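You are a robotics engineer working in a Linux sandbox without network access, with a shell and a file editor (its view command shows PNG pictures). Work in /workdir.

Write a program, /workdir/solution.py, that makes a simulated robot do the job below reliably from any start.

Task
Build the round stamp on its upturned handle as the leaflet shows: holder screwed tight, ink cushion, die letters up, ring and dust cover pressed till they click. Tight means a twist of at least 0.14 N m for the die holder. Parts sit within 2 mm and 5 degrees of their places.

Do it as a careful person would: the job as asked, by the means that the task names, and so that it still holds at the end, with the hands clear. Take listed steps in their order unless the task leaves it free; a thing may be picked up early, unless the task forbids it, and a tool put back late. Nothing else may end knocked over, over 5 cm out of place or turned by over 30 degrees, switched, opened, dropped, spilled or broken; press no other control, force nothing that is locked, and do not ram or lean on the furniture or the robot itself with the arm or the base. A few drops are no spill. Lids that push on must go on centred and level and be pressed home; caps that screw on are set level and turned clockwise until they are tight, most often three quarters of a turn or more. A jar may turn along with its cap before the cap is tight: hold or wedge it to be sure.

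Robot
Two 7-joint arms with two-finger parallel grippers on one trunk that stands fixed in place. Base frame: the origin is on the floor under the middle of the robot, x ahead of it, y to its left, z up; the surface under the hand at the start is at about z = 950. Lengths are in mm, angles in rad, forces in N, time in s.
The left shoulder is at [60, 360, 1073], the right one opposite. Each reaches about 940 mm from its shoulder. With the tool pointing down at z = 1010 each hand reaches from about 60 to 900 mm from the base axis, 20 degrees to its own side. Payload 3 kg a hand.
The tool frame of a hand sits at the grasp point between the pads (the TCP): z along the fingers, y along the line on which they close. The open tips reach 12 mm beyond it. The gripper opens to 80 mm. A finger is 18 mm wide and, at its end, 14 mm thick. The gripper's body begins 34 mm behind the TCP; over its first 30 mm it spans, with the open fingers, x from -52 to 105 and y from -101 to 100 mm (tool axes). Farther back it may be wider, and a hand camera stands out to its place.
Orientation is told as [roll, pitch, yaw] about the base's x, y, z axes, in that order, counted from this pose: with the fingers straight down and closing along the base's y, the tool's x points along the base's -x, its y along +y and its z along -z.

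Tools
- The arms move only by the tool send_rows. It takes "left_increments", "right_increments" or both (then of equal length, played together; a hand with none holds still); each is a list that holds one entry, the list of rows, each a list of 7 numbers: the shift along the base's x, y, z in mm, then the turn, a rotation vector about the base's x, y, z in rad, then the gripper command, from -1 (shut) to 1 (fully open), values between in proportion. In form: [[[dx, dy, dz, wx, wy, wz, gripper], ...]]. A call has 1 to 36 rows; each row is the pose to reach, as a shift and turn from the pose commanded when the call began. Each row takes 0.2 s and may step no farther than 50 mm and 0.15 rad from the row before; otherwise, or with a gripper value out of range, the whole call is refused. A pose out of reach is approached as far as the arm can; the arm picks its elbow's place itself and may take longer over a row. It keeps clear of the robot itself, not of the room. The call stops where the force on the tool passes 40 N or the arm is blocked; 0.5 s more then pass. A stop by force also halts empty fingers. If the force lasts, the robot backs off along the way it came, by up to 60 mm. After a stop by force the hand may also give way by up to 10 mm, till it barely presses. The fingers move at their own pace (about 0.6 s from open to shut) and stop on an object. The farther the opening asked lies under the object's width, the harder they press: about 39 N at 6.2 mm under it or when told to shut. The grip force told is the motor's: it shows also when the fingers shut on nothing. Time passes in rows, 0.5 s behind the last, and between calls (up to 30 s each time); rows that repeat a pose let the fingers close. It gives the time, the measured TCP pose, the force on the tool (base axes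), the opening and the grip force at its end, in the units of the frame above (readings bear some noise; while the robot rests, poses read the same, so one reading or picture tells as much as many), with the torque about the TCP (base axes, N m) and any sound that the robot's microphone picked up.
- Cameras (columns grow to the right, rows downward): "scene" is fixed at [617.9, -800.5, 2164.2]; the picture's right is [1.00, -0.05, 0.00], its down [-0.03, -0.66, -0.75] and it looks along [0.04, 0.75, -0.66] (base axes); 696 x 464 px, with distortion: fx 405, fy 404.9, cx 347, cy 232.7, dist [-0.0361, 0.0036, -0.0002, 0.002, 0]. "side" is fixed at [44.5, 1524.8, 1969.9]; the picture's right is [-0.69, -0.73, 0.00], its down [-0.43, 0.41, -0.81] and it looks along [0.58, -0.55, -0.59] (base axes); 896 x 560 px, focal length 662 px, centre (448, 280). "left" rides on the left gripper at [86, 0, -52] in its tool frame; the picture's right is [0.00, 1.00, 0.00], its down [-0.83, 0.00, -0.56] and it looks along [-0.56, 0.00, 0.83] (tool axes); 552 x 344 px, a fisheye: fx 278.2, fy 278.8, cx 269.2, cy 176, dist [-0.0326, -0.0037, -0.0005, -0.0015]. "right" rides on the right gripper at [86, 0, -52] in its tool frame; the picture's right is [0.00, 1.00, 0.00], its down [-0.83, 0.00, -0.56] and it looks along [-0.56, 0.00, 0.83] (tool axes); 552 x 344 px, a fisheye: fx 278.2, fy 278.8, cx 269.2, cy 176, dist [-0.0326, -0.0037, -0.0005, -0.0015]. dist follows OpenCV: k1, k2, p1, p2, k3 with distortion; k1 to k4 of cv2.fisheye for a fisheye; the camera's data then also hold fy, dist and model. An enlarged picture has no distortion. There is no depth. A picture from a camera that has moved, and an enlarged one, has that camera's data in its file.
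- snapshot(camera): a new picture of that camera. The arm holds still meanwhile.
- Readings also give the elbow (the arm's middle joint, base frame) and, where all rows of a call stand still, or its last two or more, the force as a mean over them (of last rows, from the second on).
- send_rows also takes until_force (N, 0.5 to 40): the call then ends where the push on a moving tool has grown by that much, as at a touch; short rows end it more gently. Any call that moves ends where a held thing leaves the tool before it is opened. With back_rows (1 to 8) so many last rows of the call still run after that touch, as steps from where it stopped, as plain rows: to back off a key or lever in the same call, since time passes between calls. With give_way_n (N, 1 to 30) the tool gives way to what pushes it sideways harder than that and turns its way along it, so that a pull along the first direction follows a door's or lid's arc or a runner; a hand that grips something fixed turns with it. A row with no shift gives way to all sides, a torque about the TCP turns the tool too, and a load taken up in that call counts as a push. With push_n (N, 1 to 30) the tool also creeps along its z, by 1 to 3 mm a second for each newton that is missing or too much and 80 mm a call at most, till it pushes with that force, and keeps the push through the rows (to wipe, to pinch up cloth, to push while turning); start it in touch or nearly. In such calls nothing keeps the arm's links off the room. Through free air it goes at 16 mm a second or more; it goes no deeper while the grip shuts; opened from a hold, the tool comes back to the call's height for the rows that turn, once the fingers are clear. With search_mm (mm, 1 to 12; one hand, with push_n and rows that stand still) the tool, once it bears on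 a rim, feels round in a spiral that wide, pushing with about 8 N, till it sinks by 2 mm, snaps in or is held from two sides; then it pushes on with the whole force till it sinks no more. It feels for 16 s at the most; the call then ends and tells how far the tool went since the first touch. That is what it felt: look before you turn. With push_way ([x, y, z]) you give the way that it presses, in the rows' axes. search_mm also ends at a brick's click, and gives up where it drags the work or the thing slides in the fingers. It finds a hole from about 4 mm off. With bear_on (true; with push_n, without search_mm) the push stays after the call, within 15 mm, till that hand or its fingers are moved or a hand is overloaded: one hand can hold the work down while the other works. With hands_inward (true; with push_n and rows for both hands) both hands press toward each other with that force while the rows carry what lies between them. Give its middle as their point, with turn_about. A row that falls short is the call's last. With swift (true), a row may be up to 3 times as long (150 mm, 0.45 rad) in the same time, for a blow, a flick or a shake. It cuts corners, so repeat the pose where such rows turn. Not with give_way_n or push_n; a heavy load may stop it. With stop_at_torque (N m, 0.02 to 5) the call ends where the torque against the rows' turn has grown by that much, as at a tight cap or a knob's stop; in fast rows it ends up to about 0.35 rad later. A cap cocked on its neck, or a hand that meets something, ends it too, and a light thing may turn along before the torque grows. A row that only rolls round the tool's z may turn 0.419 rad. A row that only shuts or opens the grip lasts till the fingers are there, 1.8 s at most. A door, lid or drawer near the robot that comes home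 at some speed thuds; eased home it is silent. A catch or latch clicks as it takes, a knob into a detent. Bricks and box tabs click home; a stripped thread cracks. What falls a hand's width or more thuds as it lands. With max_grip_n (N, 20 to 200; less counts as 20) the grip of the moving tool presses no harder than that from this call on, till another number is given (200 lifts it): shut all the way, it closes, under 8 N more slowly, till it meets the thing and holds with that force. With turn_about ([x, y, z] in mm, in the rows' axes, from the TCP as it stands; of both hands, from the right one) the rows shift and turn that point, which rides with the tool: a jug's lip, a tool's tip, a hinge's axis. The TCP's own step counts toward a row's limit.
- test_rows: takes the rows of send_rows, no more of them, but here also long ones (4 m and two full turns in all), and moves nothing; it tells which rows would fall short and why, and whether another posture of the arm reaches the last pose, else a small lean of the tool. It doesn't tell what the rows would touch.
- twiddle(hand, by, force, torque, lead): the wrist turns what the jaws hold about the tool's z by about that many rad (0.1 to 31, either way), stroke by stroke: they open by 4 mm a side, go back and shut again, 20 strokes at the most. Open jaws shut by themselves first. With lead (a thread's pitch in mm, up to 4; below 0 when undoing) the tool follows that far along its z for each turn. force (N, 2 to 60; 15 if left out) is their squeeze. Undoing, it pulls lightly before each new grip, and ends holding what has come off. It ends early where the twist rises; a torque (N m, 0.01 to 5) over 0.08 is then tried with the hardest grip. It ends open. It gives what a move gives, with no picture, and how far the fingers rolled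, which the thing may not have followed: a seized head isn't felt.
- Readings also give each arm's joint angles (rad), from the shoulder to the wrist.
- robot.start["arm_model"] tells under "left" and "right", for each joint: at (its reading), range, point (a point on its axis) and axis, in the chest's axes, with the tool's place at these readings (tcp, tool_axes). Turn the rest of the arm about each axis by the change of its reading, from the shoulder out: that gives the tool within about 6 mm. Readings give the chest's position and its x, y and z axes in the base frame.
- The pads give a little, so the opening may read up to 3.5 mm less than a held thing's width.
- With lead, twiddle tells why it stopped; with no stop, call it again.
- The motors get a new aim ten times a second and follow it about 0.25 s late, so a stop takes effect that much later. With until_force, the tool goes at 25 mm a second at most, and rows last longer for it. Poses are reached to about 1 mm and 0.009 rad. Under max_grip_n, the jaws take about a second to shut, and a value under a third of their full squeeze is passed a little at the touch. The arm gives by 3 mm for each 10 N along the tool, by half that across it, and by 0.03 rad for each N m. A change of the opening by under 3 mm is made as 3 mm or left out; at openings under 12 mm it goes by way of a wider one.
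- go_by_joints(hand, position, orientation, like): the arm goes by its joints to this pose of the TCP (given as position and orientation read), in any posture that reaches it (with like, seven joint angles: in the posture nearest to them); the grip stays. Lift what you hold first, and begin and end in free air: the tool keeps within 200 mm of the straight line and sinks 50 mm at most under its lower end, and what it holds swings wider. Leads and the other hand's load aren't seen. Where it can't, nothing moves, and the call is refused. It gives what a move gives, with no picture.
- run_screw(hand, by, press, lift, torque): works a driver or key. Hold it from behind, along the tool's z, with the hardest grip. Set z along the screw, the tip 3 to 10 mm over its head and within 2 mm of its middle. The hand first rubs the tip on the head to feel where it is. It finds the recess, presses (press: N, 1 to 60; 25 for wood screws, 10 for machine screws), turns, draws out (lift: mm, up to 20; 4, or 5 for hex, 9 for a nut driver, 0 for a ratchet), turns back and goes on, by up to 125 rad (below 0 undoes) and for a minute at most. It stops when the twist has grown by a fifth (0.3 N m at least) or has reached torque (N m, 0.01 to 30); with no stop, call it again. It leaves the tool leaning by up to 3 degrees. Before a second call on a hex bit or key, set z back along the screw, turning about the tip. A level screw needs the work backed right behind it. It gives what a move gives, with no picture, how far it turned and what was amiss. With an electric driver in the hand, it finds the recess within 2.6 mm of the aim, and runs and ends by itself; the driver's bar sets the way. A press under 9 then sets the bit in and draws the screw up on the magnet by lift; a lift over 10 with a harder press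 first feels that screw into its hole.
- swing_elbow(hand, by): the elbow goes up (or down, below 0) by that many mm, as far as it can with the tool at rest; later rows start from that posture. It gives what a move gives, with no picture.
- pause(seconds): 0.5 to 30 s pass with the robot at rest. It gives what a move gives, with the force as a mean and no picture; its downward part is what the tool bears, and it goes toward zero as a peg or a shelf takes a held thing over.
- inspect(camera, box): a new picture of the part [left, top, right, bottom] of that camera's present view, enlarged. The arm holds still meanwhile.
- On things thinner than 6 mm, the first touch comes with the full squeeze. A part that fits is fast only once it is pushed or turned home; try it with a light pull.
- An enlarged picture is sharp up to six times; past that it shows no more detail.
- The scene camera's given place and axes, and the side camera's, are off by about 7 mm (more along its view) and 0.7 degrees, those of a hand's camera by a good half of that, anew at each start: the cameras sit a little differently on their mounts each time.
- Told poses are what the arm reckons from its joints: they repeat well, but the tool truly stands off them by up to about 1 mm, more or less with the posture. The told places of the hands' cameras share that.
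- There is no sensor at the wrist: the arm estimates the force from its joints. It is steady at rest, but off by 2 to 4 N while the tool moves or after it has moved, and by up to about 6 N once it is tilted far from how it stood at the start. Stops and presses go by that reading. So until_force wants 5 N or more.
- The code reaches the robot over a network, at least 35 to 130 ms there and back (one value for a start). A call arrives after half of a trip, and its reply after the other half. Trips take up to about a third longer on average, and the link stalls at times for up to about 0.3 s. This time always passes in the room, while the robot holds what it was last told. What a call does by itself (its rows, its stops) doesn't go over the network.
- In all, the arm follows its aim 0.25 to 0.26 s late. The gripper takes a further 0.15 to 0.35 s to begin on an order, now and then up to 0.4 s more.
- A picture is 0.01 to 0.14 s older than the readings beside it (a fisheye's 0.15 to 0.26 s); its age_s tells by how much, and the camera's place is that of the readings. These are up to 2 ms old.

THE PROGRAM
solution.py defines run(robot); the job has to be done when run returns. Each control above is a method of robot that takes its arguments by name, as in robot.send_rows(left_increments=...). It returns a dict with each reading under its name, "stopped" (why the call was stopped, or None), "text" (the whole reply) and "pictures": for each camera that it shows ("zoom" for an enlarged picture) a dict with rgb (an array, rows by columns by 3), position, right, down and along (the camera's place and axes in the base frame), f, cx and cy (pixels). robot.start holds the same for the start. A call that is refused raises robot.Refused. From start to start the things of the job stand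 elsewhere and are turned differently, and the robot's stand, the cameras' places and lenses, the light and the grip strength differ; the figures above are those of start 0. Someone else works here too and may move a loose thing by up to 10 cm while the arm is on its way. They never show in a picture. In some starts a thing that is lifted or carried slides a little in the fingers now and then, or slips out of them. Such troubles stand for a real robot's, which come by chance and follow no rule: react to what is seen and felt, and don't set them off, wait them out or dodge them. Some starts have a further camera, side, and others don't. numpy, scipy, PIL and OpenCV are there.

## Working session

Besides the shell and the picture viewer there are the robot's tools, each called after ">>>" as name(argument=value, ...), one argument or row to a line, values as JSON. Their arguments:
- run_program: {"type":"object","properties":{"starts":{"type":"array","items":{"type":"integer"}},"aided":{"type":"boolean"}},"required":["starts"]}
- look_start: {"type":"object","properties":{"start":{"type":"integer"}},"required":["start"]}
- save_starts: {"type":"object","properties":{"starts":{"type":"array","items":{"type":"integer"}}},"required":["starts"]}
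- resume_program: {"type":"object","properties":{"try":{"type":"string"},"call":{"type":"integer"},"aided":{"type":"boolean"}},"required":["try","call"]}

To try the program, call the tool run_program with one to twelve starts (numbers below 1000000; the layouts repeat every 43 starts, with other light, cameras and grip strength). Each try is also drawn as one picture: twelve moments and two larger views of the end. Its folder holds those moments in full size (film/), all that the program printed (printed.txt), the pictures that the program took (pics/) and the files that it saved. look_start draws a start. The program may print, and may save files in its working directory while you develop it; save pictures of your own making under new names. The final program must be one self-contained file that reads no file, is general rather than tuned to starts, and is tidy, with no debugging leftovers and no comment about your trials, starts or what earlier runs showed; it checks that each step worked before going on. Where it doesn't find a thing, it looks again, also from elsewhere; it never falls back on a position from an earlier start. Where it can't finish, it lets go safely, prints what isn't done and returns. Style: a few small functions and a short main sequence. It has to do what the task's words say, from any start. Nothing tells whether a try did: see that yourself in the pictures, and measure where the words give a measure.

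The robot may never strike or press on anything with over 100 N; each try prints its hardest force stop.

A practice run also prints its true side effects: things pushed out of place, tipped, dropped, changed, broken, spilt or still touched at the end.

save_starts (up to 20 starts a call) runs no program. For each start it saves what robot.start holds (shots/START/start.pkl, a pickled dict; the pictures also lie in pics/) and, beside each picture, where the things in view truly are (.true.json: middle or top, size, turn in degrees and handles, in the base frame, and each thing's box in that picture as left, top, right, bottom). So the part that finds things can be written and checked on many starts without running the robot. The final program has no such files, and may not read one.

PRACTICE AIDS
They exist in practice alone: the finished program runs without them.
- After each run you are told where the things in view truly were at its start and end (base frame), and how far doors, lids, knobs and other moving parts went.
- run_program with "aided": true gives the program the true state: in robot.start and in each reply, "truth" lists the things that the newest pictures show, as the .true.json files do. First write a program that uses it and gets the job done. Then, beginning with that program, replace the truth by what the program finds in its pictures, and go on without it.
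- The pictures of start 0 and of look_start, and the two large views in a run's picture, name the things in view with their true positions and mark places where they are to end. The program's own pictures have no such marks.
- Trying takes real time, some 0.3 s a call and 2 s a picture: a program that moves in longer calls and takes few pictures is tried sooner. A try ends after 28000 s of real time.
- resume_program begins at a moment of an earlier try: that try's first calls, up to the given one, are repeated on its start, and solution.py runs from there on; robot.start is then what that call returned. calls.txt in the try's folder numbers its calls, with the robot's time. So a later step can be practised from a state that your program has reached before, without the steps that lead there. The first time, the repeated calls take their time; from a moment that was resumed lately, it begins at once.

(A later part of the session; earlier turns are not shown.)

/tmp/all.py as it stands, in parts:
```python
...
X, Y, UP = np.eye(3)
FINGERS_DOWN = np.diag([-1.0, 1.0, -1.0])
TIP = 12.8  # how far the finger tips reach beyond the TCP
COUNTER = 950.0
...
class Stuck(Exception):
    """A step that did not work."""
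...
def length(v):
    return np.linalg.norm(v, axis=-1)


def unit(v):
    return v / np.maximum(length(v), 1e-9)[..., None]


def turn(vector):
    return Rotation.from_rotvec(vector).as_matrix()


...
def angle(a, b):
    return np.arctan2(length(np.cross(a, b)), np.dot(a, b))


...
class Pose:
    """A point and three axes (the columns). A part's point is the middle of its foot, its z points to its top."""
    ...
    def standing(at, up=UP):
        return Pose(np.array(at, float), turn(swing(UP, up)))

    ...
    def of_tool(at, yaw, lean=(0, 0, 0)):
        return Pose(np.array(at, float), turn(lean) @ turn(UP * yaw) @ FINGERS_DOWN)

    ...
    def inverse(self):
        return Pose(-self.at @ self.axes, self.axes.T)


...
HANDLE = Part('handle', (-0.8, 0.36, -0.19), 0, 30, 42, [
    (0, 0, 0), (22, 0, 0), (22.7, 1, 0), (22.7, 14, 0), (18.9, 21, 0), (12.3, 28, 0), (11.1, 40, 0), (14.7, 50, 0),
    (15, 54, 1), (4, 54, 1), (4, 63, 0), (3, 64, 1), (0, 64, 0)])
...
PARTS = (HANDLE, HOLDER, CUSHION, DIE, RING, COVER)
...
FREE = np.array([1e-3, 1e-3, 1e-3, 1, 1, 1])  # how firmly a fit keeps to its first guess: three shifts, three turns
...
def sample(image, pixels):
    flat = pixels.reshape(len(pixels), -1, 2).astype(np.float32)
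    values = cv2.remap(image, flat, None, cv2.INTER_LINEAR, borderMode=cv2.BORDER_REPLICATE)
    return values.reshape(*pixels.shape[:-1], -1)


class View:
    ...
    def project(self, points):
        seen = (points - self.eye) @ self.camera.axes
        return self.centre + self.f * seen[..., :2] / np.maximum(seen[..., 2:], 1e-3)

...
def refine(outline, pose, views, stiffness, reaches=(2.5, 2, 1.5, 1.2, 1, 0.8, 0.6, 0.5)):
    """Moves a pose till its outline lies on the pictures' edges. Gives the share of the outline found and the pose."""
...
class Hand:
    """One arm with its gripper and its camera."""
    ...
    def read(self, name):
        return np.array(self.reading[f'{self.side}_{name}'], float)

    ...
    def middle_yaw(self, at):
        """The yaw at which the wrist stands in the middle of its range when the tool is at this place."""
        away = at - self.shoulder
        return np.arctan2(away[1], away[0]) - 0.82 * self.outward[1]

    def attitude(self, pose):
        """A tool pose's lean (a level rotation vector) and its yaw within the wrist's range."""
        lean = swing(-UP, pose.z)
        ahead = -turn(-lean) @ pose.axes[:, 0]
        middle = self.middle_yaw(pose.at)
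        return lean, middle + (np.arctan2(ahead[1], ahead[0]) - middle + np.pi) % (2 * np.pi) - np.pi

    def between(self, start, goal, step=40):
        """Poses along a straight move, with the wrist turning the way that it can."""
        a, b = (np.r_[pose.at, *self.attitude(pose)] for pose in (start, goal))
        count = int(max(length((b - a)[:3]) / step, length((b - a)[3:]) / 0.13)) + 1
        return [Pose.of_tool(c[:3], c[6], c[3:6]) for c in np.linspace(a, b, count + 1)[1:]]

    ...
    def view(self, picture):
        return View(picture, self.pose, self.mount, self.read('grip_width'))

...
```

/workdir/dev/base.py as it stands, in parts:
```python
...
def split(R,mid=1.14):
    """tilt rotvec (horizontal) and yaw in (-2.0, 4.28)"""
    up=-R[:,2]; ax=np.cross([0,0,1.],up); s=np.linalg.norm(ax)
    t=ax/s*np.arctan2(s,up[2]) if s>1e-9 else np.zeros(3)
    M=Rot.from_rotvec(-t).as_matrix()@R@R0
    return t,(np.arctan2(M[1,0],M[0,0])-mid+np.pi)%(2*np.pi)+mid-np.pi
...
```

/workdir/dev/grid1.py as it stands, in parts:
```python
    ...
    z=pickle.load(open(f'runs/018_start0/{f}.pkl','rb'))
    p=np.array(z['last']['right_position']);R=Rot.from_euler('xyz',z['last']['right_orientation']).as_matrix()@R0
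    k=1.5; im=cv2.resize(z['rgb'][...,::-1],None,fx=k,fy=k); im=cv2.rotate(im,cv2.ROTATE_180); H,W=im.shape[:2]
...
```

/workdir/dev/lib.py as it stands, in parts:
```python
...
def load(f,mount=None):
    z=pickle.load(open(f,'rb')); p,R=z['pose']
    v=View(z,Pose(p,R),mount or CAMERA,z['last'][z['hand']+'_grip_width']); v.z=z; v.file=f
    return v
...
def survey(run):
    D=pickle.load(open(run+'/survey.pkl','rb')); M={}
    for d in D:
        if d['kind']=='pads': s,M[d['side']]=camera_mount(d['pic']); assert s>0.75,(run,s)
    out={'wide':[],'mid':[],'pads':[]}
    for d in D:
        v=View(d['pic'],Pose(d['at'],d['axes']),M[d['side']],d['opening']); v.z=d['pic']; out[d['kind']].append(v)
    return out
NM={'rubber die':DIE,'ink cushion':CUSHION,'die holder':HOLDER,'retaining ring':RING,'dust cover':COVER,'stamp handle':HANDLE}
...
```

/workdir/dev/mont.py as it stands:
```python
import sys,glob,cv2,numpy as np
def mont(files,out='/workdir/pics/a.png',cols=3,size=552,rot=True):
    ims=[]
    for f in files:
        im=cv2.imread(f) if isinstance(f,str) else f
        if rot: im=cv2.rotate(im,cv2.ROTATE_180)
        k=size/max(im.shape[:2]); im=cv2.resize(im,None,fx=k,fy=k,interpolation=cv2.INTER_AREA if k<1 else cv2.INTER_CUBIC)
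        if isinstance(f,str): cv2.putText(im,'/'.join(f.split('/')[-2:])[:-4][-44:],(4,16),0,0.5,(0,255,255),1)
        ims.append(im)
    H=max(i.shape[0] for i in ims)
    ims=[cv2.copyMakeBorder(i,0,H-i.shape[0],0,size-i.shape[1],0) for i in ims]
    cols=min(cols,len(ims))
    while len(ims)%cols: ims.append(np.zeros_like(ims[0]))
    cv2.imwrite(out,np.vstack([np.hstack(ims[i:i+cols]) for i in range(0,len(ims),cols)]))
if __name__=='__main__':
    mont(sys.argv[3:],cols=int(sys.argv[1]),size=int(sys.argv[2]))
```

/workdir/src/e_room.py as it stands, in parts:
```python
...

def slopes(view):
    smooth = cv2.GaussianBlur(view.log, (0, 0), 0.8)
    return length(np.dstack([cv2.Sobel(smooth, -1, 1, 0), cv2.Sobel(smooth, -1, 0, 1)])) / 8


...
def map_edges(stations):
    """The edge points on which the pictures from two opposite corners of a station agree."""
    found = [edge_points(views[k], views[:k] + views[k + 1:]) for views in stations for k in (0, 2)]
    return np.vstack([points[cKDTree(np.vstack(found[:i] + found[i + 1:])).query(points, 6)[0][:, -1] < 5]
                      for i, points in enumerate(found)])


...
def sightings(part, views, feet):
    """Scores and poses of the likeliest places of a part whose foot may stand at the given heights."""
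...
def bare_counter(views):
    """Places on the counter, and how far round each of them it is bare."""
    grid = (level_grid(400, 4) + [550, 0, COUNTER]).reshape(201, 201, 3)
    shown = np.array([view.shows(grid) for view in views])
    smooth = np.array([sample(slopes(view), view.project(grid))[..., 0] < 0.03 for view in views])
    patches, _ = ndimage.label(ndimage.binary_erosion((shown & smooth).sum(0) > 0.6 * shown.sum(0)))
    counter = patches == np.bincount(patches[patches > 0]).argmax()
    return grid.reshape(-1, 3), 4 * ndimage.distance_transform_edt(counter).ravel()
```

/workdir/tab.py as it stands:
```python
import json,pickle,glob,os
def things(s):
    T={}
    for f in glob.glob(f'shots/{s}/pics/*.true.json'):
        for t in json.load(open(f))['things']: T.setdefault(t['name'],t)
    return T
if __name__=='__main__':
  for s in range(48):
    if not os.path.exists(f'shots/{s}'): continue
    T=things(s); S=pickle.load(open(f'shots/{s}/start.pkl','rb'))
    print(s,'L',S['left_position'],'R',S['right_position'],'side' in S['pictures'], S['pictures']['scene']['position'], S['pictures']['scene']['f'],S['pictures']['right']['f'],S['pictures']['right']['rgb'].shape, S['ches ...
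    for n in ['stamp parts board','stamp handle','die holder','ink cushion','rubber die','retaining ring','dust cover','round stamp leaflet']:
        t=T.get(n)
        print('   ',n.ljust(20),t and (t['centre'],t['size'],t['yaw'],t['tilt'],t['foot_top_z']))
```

View /workdir/pics/a.png

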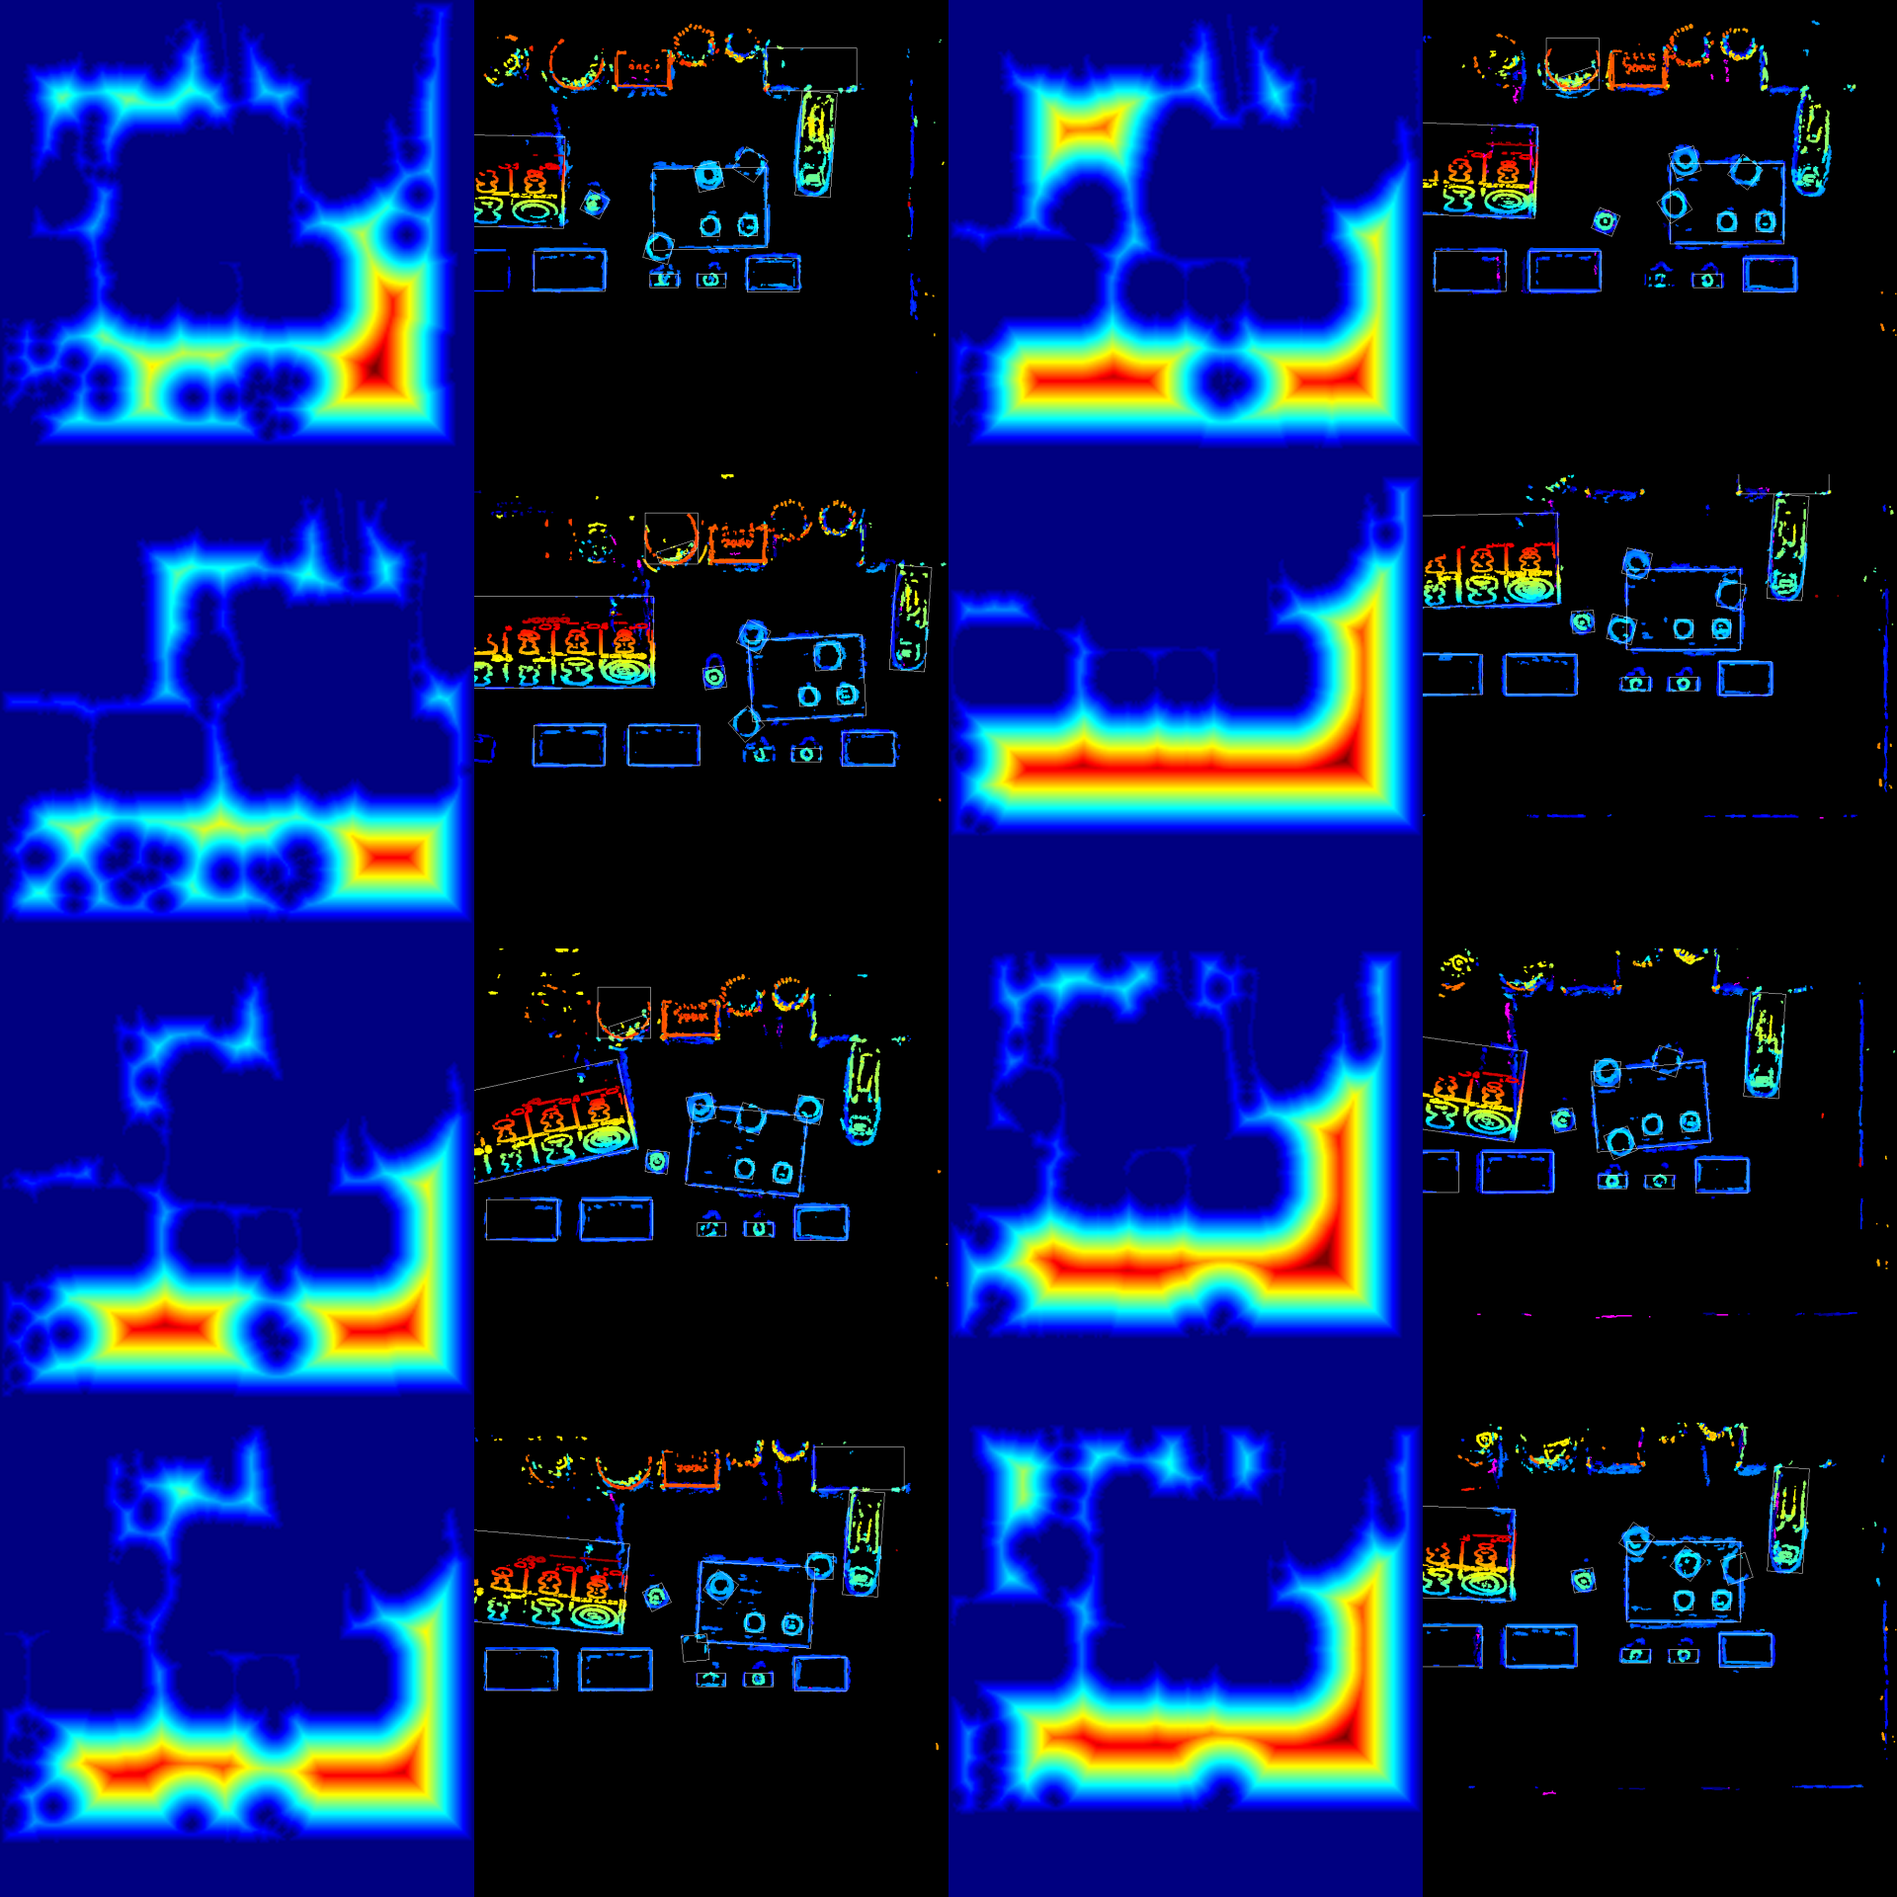

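```bash
cd /workdir && python3 - <<'EOF'
p='src/e_room.py'; s=open(p).read()
s=s.replace('''    smooth = np.array([sample(slopes(view), view.project(grid))[..., 0] < 0.03 for view in views])
    patches, _ = ndimage.label(ndimage.binary_erosion((shown & smooth).sum(0) > 0.6 * shown.sum(0)))
''','''    rough = [sample(cv2.dilate(slopes(view, 1.6), np.ones((5, 5))), view.project(grid))[..., 0] for view in views]
    patches, _ = ndimage.label((shown & np.less(rough, 0.025)).sum(0) > 0.25 * shown.sum(0))
''')
s=s.replace("def slopes(view):\n    smooth = cv2.GaussianBlur(view.log, (0, 0), 0.8)","def slopes(view, blur=0.8):\n    smooth = cv2.GaussianBlur(view.log, (0, 0), blur)")
open(p,'w').write(s)
EOF
cat > dev/t10.py <<'EOF'
from lib import *
ims=[]
for run in sorted(glob.glob('runs/024_start*')):
    S=survey(run); W=S['wide']; T=things(int(run.split('start')[1])); st=[S['wide'][i:i+4] for i in range(0,16,4)]
    g,d=bare_counter(W); k=np.argmax(np.minimum(d,100)-0.1*length(g-[350,-50,950])); print(run,g[k],d[k],T['ink pad']['centre'])
    ims.append(cv2.applyColorMap(np.uint8(np.clip(d*2,0,255)).reshape(201,201)[::-1,::-1],cv2.COLORMAP_JET))
mont(ims,cols=4,size=300,rot=False)
EOF
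python3 dev/t10.py
```

```text
runs/024_start16 [ 322. -172.  950.] 102.52804494381037 [470.0, -80.0, 957.0]
runs/024_start2 [298. -36. 950.] 100.0 [470.0, -180.0, 957.0]
runs/024_start21 [318. -52. 950.] 100.07996802557443 [470.0, -280.0, 957.0]
runs/024_start27 [442. -52. 950.] 100.0 [620.0, -130.0, 957.0]
runs/024_start30 [322.  40. 950.] 100.0 [470.0, -180.0, 957.0]
runs/024_start34 [398. -52. 950.] 101.9803902718557 [570.0, -80.0, 957.0]
runs/024_start40 [346.  -8. 950.] 100.0 [520.0, -180.0, 957.0]
runs/024_start9 [398. -52. 950.] 100.0 [570.0, -130.0, 957.0]
```

View /workdir/pics/a.png

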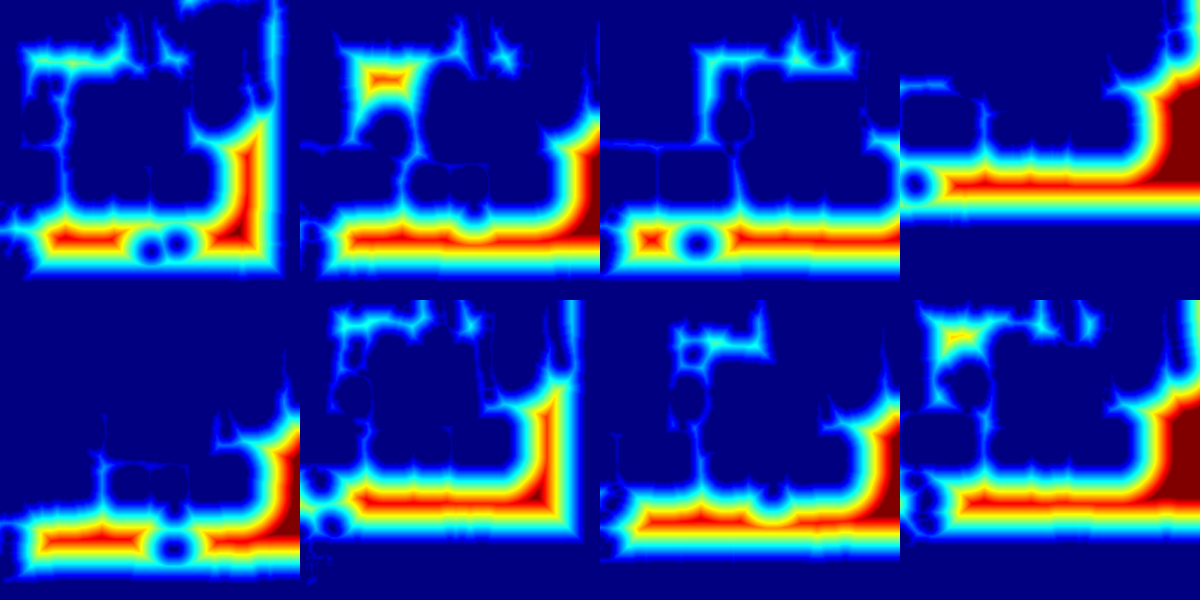

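```bash
cd /workdir && python3 - <<'EOF'
p='src/e_room.py'; s=open(p).read()
s=s.replace("np.less(rough, 0.025)).sum(0) > 0.25 * shown.sum(0))","np.less(rough, 0.032)).sum(0) > 0.2 * shown.sum(0))")
s=s.replace("counter = patches == np.bincount(patches[patches > 0]).argmax()","counter = ndimage.binary_erosion(patches == np.bincount(patches[patches > 0]).argmax())")
s=s.rstrip('\n')+'''


class Room:
    """What a survey showed: the parts' poses, the other things as columns on the counter, and the bare places."""

    def __init__(self, stations, feet):
        views = sum(stations, [])
        self.poses = {}
        for part in feet:
            score, pose = max((seen for some in stations for seen in sightings(part, some, feet[part])), key=first)
            if score > 0.35:
                self.poses[part] = refine(part.outline, pose, views, FREE, (6, 5, 4, 3, 2.5, 2, 2, 2))[1]
        tops = map_edges(stations) - UP * 4
        for part, pose in self.poses.items():
            away = tops - pose(part.middle)
            tops = tops[(length(away[:, :2]) > part.radius + 12) | (away[:, 2] > part.height / 2 + 20)]
        tops = np.unique(np.round(tops / 4) * 4, axis=0)
        columns = np.vstack([tops - UP * down for down in range(0, 300, 12)])
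        self.columns = cKDTree(columns[columns[:, 2] > COUNTER])
        self.places, self.bare = bare_counter(views)

    def distance(self, points, but):
        """How far points are from the counter and from all that stands on it but one part."""
        distance = np.minimum(self.columns.query(points, distance_upper_bound=150)[0], points[..., 2] - COUNTER)
        for part, pose in self.poses.items():
            if part is not but:
                beside = length((points - pose(part.middle))[..., :2]) - part.radius
                above = points[..., 2] - pose(UP * part.height)[2] - part.radius * length(pose.z[:2])
                distance = np.minimum(distance, np.hypot(np.maximum(beside, 0), np.maximum(above, 0)))
        return distance

    def free_place(self, near, but):
        """A bare place on the counter near a point, with room for a hand beside the other parts."""
        room = self.bare
        for part, pose in self.poses.items():
            if part is not but:
                room = np.minimum(room, length((self.places - pose.at)[:, :2]) - 70 - (pose.at[2] > COUNTER + 40) * 30)
        return self.places[np.argmax(np.minimum(room, 100) - 0.1 * length(self.places - near))]


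'''
open(p,'w').write(s)
EOF
cat > src/f_plan.py <<'EOF'
# ---------------------------------------------------------------- choosing grips and routes

HOVER = UP * 60
REACH = 705  # from the shoulder to the middle of the wrist


def rod(a, b, radius):
    """Balls (x, y, z, radius) in a row from a to b."""
    return np.linspace([*a, radius], [*b, radius], int(length(np.subtract(a, b)) / radius) + 2)


def gripper_balls(opening):
    fingers = [rod((0, side * (opening / 2 + y), z), (0, side * (opening / 2 + y), z - 14), radius)
               for side in (1, -1) for y, z, radius in ((7, 4, 9), (13, -18, 12))]
    body = [rod((0, -84, z), (0, 84, z), 22) for z in (-55, -95)]
    return np.vstack(fingers + body + [(-38, 0, -62, 20), rod((93, 0, -65), (40, 0, -90), 22),
                                       rod((0, 0, -130), (0, 0, -260), 48)])


def arm_balls(hand, pose, balls):
    """The balls of the gripper and of the forearm at a tool pose, and whether the arm reaches that pose."""
    flange = pose([0, 0, -207])
    back = hand.shoulder - flange
    wrist = flange + 88 * unit(back - pose.z * (back @ pose.z))
    forearm = [[*(wrist + along * unit(hand.shoulder + 150 * UP - wrist)), 70] for along in (0, 70, 140)]
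    return np.vstack([np.c_[pose(balls[:, :3]), balls[:, 3]], forearm]), 250 < length(wrist - hand.shoulder) < REACH


def leeway(room, hand, poses, balls, but):
    """How much room each ball has at each pose, in units of the room that it should have; -9 if out of reach."""
    placed, reached = map(np.array, zip(*(arm_balls(hand, pose, balls) for pose in poses)))
    gaps = room.distance(placed[..., :3], but) - placed[..., 3]
    return np.where(reached[:, None], gaps / (6 + 0.6 * placed[..., 3]), -9)


def grip_in_part(part, around, lean):
    """The tool's pose in a part's frame when it grips the part, leaning about the line on which the fingers close."""
    axes = turn(UP * around) @ turn(Y * lean) @ FINGERS_DOWN
    tips = UP * (part.tips + 8 * abs(np.sin(lean)))
    return Pose(tips - TIP * axes[:, 2], axes)


def best_grip(room, hands, part):
    """The hand and tool pose with the most room to grip a part; square grips and short ways are preferred."""
    balls, choices = gripper_balls(part.width + 16), []
    for hand, lean in product(hands, (0, 0.15, -0.15, 0.3, -0.3, 0.45, -0.45, 0.6, -0.6)):
        grips = [room.poses[part] * grip_in_part(part, around, lean) for around in np.arange(24) * np.pi / 12]
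        crowding = np.exp(-3 * leeway(room, hand, grips, balls, part)).sum(1)
        lifted = (np.c_[grip_in_part(part, 0, lean)(balls[:, :3])[:, 2] - balls[:, 3]][12:] > 6).all()
        for grip, cost in zip(grips, crowding):
            yaw = hand.attitude(grip)[1]
            if lifted and abs(yaw - hand.middle_yaw(grip.at)) < 2.45 and arm_balls(hand, grip + HOVER, balls)[1]:
                way = length(grip.at - hand.pose.at) / 600 + 0.1 * abs(yaw - hand.attitude(hand.pose)[1])
                choices.append((cost + way + bool(lean) + 2 * lean ** 2 + angle(grip.z, -UP) ** 2, hand, grip))
    cost, hand, grip = min(choices, key=first, default=(np.inf, None, None))
    if cost > 30:
        raise Stuck(f'no hand can get at the {part.name}')
    return hand, grip


def route(room, hand, goal):
    """The poses at which a short, free way to the goal bends and ends."""
    balls, start = gripper_balls(hand.opening), hand.pose
    if hand.load:
        balls = np.vstack([balls, rod(hand.held.at, hand.held(UP * hand.load.height), hand.load.radius)])
    bends = [end + X * x + Y * y + UP * z for end in (start, goal)
             for x, y, z in product((0, -80, -180), (0, -100, 100), (0, 35, 70, 140))]
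    bends.sort(key=lambda bend: length(bend.at - start.at) + length(goal.at - bend.at))
    wanted = np.minimum(leeway(room, hand, [start, goal], balls, hand.load).min() - 0.1, 0.8)
    best = (-0.3, None)
    for bend in bends:
        way = hand.between(start, bend, 25) + hand.between(bend, goal, 25)
        best = max(best, (leeway(room, hand, way, balls, hand.load).min(), bend), key=first)
        if best[0] > wanted:
            break
    if best[1] is None:
        raise Stuck(f'the {hand.side} hand has no free way')
    return [best[1], goal]


EOF
cat > dev/t11.py <<'EOF'
from lib import *
class Fake:
    def __init__(s,k): s.start=pickle.load(open(f'shots/{k}/start.pkl','rb'))
def put(h,p):
    h.reading=dict(h.reading); h.reading[h.side+'_position']=p.at; h.reading[h.side+'_orientation']=Rotation.from_matrix(p.axes@FINGERS_DOWN).as_euler('xyz')
for run in sorted(glob.glob('runs/024_start*')):
    k=int(run.split('start')[1]); S=survey(run); T=things(k); st=[S['wide'][i:i+4] for i in range(0,16,4)]
    t=time.time()
    if not os.path.exists(run+'/room.pkl'):
        r=Room(st,{p:(950,960,970) for p in PARTS}); pickle.dump(({p.name:(v.at,v.axes) for p,v in r.poses.items()},r.columns,r.places,r.bare),open(run+'/room.pkl','wb'))
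    r=Room.__new__(Room); P,r.columns,r.places,r.bare=pickle.load(open(run+'/room.pkl','rb')); r.poses={p:Pose(*P[p.name]) for p in PARTS}
    for n,p in NM.items():
        if T[n]['tilt']<3: r.poses[p]=Pose.standing(np.array(T[n]['centre'])-p.middle)
        else: r.poses[p]=r.poses[p]+(T[n]['centre']-r.poses[p](p.middle))
    hands=[Hand(Fake(k),s) for s in('right','left')]
    spot=r.free_place(np.array([350,-50,950]),HANDLE); print(run,r.columns.n,spot,round(time.time()-t,1))
    for part in PARTS:
        for h in hands: put(h,Pose.of_tool(X*300+h.outward*400+UP*1285,-h.outward[1]*np.pi/2)); h.load=None
        t=time.time()
        try:
            h,g=best_grip(r,hands,part); L=leeway(r,h,[g],gripper_balls(part.width+16),part)[0]; t1=time.time()-t
            a=route(r,h,g+HOVER); put(h,g+UP*40); h.load=part; h.held=g.inverse()*r.poses[part]; h.opening=part.width
            b=route(r,h,Pose.of_tool(spot+UP*(60 if part is HANDLE else 110),h.middle_yaw(spot)))
            print('  ',part.name.ljust(15),h.side.ljust(5),g.at.round(),'lean',h.attitude(g)[0][:2],'yaw',round(h.attitude(g)[1],2),'rel',round(angle(g.z,-r.poses[part].z),2),'lee',L.min().round(2),L.argmin(),np.exp(-3*L).sum().round(1),'in',a[0].at.round(),'out',b[0].at.round(),round(t1,1),round(time.time()-t,1))
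        except Stuck as e: print('  ',part.name,e)
        if part is HANDLE: r.poses[part]=Pose.standing(spot)
        else: del r.poses[part]
EOF
python3 dev/t11.py
```

```text
runs/024_start16 48366 [314. -36. 950.] 24.8
   handle the left hand has no free way
   die holder the left hand has no free way
   ink cushion     left  [570.  52. 985.] lean [0. 0.] yaw -2.09 rel 0.0 lee 1.34 6 0.0 in [ 300.  400. 1285.] out [ 490.   52. 1060.] 0.2 0.2
   rubber die      right [572. -28. 984.] lean [0. 0.] yaw 1.57 rel 0.0 lee 1.08 0 0.1 in [ 300. -400. 1285.] out [ 392.  -28. 1060.] 0.2 0.2
   retaining ring  left  [677.  55. 977.] lean [0. 0.] yaw -1.57 rel 0.0 lee 1.25 0 0.1 in [ 300.  400. 1285.] out [ 597.   55. 1052.] 0.2 0.2
   dust cover      right [705. -33. 978.] lean [0.08 0.13] yaw 0.77 rel 0.15 lee 0.81 6 0.2 in [ 300. -400. 1285.] out [ 525.  -33. 1053.] 0.2 0.3
runs/024_start2 54565 [314. -52. 950.] 23.0
   handle the left hand has no free way
   die holder the left hand has no free way
   ink cushion     right [581. -91. 985.] lean [0. 0.] yaw 1.57 rel 0.0 lee 1.47 0 0.0 in [ 300. -400. 1285.] out [ 501.  -91. 1060.] 0.2 0.2
   rubber die      right [ 581. -171.  984.] lean [0. 0.] yaw 1.57 rel 0.0 lee 1.79 0 0.0 in [ 300. -400. 1285.] out [ 401.  -71. 1060.] 0.2 0.2
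   retaining ring  left  [709.  -1. 977.] lean [-0.17  0.11] yaw -1.57 rel 0.0 lee 0.84 6 0.2 in [ 300.  400. 1285.] out [ 529.   -1. 1052.] 0.1 0.2
   dust cover      right [ 687. -130.  979.] lean [0. 0.] yaw 1.57 rel 0.0 lee 1.44 0 0.0 in [ 300. -400. 1285.] out [ 607. -130. 1054.] 0.2 0.2
runs/024_start21 70578 [318. -52. 950.] 22.3
   handle the left hand has no free way
   die holder the right hand has no free way
   ink cushion     right [ 580. -154.  985.] lean [0. 0.] yaw 1.83 rel 0.0 lee 1.47 0 0.0 in [ 300. -400. 1285.] out [ 400.  -54. 1060.] 0.2 0.2
   rubber die      right [ 584. -234.  984.] lean [0. 0.] yaw 1.57 rel 0.0 lee 1.22 0 0.0 in [ 300. -400. 1285.] out [ 404. -134. 1060.] 0.2 0.2
   retaining ring  right [709. -38. 974.] lean [-0.1   0.16] yaw 0.79 rel 0.0 lee 0.82 6 0.2 in [ 300. -400. 1285.] out [ 529.  -38. 1049.] 0.2 0.2
   dust cover      right [ 664. -195.  979.] lean [0. 0.] yaw 2.62 rel 0.0 lee 1.34 6 0.0 in [ 300. -400. 1285.] out [ 484.  -95. 1054.] 0.1 0.2
runs/024_start27 37153 [446. -52. 950.] 22.5
   handle the left hand has no free way
   die holder the left hand has no free way
   ink cushion     left  [725.   0. 985.] lean [0. 0.] yaw -1.57 rel 0.0 lee 1.3 6 0.0 in [ 300.  400. 1285.] out [ 645.    0. 1060.] 0.2 0.2
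   rubber die      right [725. -80. 984.] lean [0. 0.] yaw 2.09 rel 0.0 lee 1.68 6 0.0 in [ 300. -400. 1285.] out [ 545.  -80. 1060.] 0.2 0.2
   retaining ring  left  [858.  98. 979.] lean [-0.01 -0.36] yaw -3.14 rel 0.6 lee 1.27 0 0.1 in [ 300.  400. 1285.] out [ 678.   -2. 1054.] 0.2 0.2
   dust cover      right [ 794. -102.  980.] lean [ 0.13 -0.08] yaw 1.05 rel 0.15 lee 1.42 6 0.0 in [ 300. -400. 1285.] out [ 614. -102. 1055.] 0.2 0.2
runs/024_start30 66892 [314. -52. 950.] 22.0
   handle the left hand has no free way
   die holder the right hand has no free way
   ink cushion     right [584. -20. 985.] lean [0. 0.] yaw 1.57 rel 0.0 lee 1.35 0 0.0 in [ 300. -400. 1285.] out [ 404.  -20. 1060.] 0.2 0.2
   rubber die      right [ 575. -100.  984.] lean [0. 0.] yaw 1.57 rel 0.0 lee 1.43 0 0.0 in [ 300. -400. 1285.] out [ 495. -100. 1060.] 0.2 0.2
   retaining ring  left  [715.  72. 975.] lean [-0.04  0.06] yaw -1.31 rel 0.0 lee 0.83 0 0.2 in [ 300.  400. 1285.] out [ 535.  -28. 1050.] 0.2 0.2
   dust cover      right [691. -33. 979.] lean [0. 0.] yaw 2.09 rel 0.0 lee 1.44 0 0.0 in [ 300. -400. 1285.] out [ 511.  -33. 1054.] 0.2 0.2
runs/024_start34 35671 [398. -52. 950.] 20.8
   handle the left hand has no free way
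   die holder the left hand has no free way
   ink cushion     left  [676.  66. 985.] lean [0. 0.] yaw -1.57 rel 0.0 lee 1.42 12 0.0 in [ 300.  400. 1285.] out [ 496.  -34. 1060.] 0.2 0.2
   rubber die      right [683. -14. 984.] lean [0. 0.] yaw 1.83 rel 0.0 lee 1.25 0 0.0 in [ 300. -400. 1285.] out [ 503.  -14. 1060.] 0.2 0.2
   retaining ring  left  [786. 161. 977.] lean [0. 0.] yaw -1.05 rel 0.0 lee 1.09 6 0.1 in [ 300.  400. 1285.] out [ 606.   61. 1052.] 0.1 0.2
   dust cover      left  [810.  35. 977.] lean [-0.09 -0.22] yaw -0.79 rel 0.0 lee 0.92 6 0.1 in [ 300.  400. 1285.] out [ 730.   35. 1052.] 0.2 0.2
runs/024_start40 57497 [350. -52. 950.] 21.2
   handle the left hand has no free way
   die holder the right hand has no free way
   ink cushion     right [627. -42. 985.] lean [0. 0.] yaw 1.57 rel 0.0 lee 1.43 20 0.0 in [ 300. -400. 1285.] out [ 447.  -42. 1060.] 0.2 0.2
   rubber die      right [ 623. -122.  984.] lean [0. 0.] yaw 1.57 rel 0.0 lee 1.51 0 0.0 in [ 300. -400. 1285.] out [ 543. -122. 1060.] 0.2 0.2
   retaining ring  left  [703.  30. 977.] lean [0. 0.] yaw -1.05 rel 0.0 lee 1.23 0 0.1 in [ 300.  400. 1285.] out [ 623.   30. 1052.] 0.2 0.2
   dust cover      left  [573.  85. 974.] lean [-0.11 -0.14] yaw -0.26 rel 0.0 lee 0.73 0 0.2 in [ 300.  400. 1285.] out [ 493.  -15. 1049.] 0.1 0.2
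runs/024_start9 39035 [398. -52. 950.] 21.9
   handle the left hand has no free way
   die holder the right hand has no free way
   ink cushion     left  [675.   0. 985.] lean [0. 0.] yaw -1.57 rel 0.0 lee 1.2 6 0.1 in [ 300.  400. 1285.] out [ 595.    0. 1060.] 0.2 0.2
   rubber die      right [675. -80. 984.] lean [0. 0.] yaw 2.36 rel 0.0 lee 1.38 0 0.0 in [ 300. -400. 1285.] out [ 495.  -80. 1060.] 0.2 0.2
   retaining ring  left  [802.  99. 978.] lean [ 0.01 -0.09] yaw -2.88 rel 0.3 lee 0.93 0 0.1 in [ 300.  400. 1285.] out [ 622.   -1. 1053.] 0.1 0.2
   dust cover      right [ 742. -112.  979.] lean [0. 0.] yaw 1.05 rel 0.0 lee 1.28 6 0.1 in [ 300. -400. 1285.] out [ 562. -112. 1054.] 0.2 0.2
```

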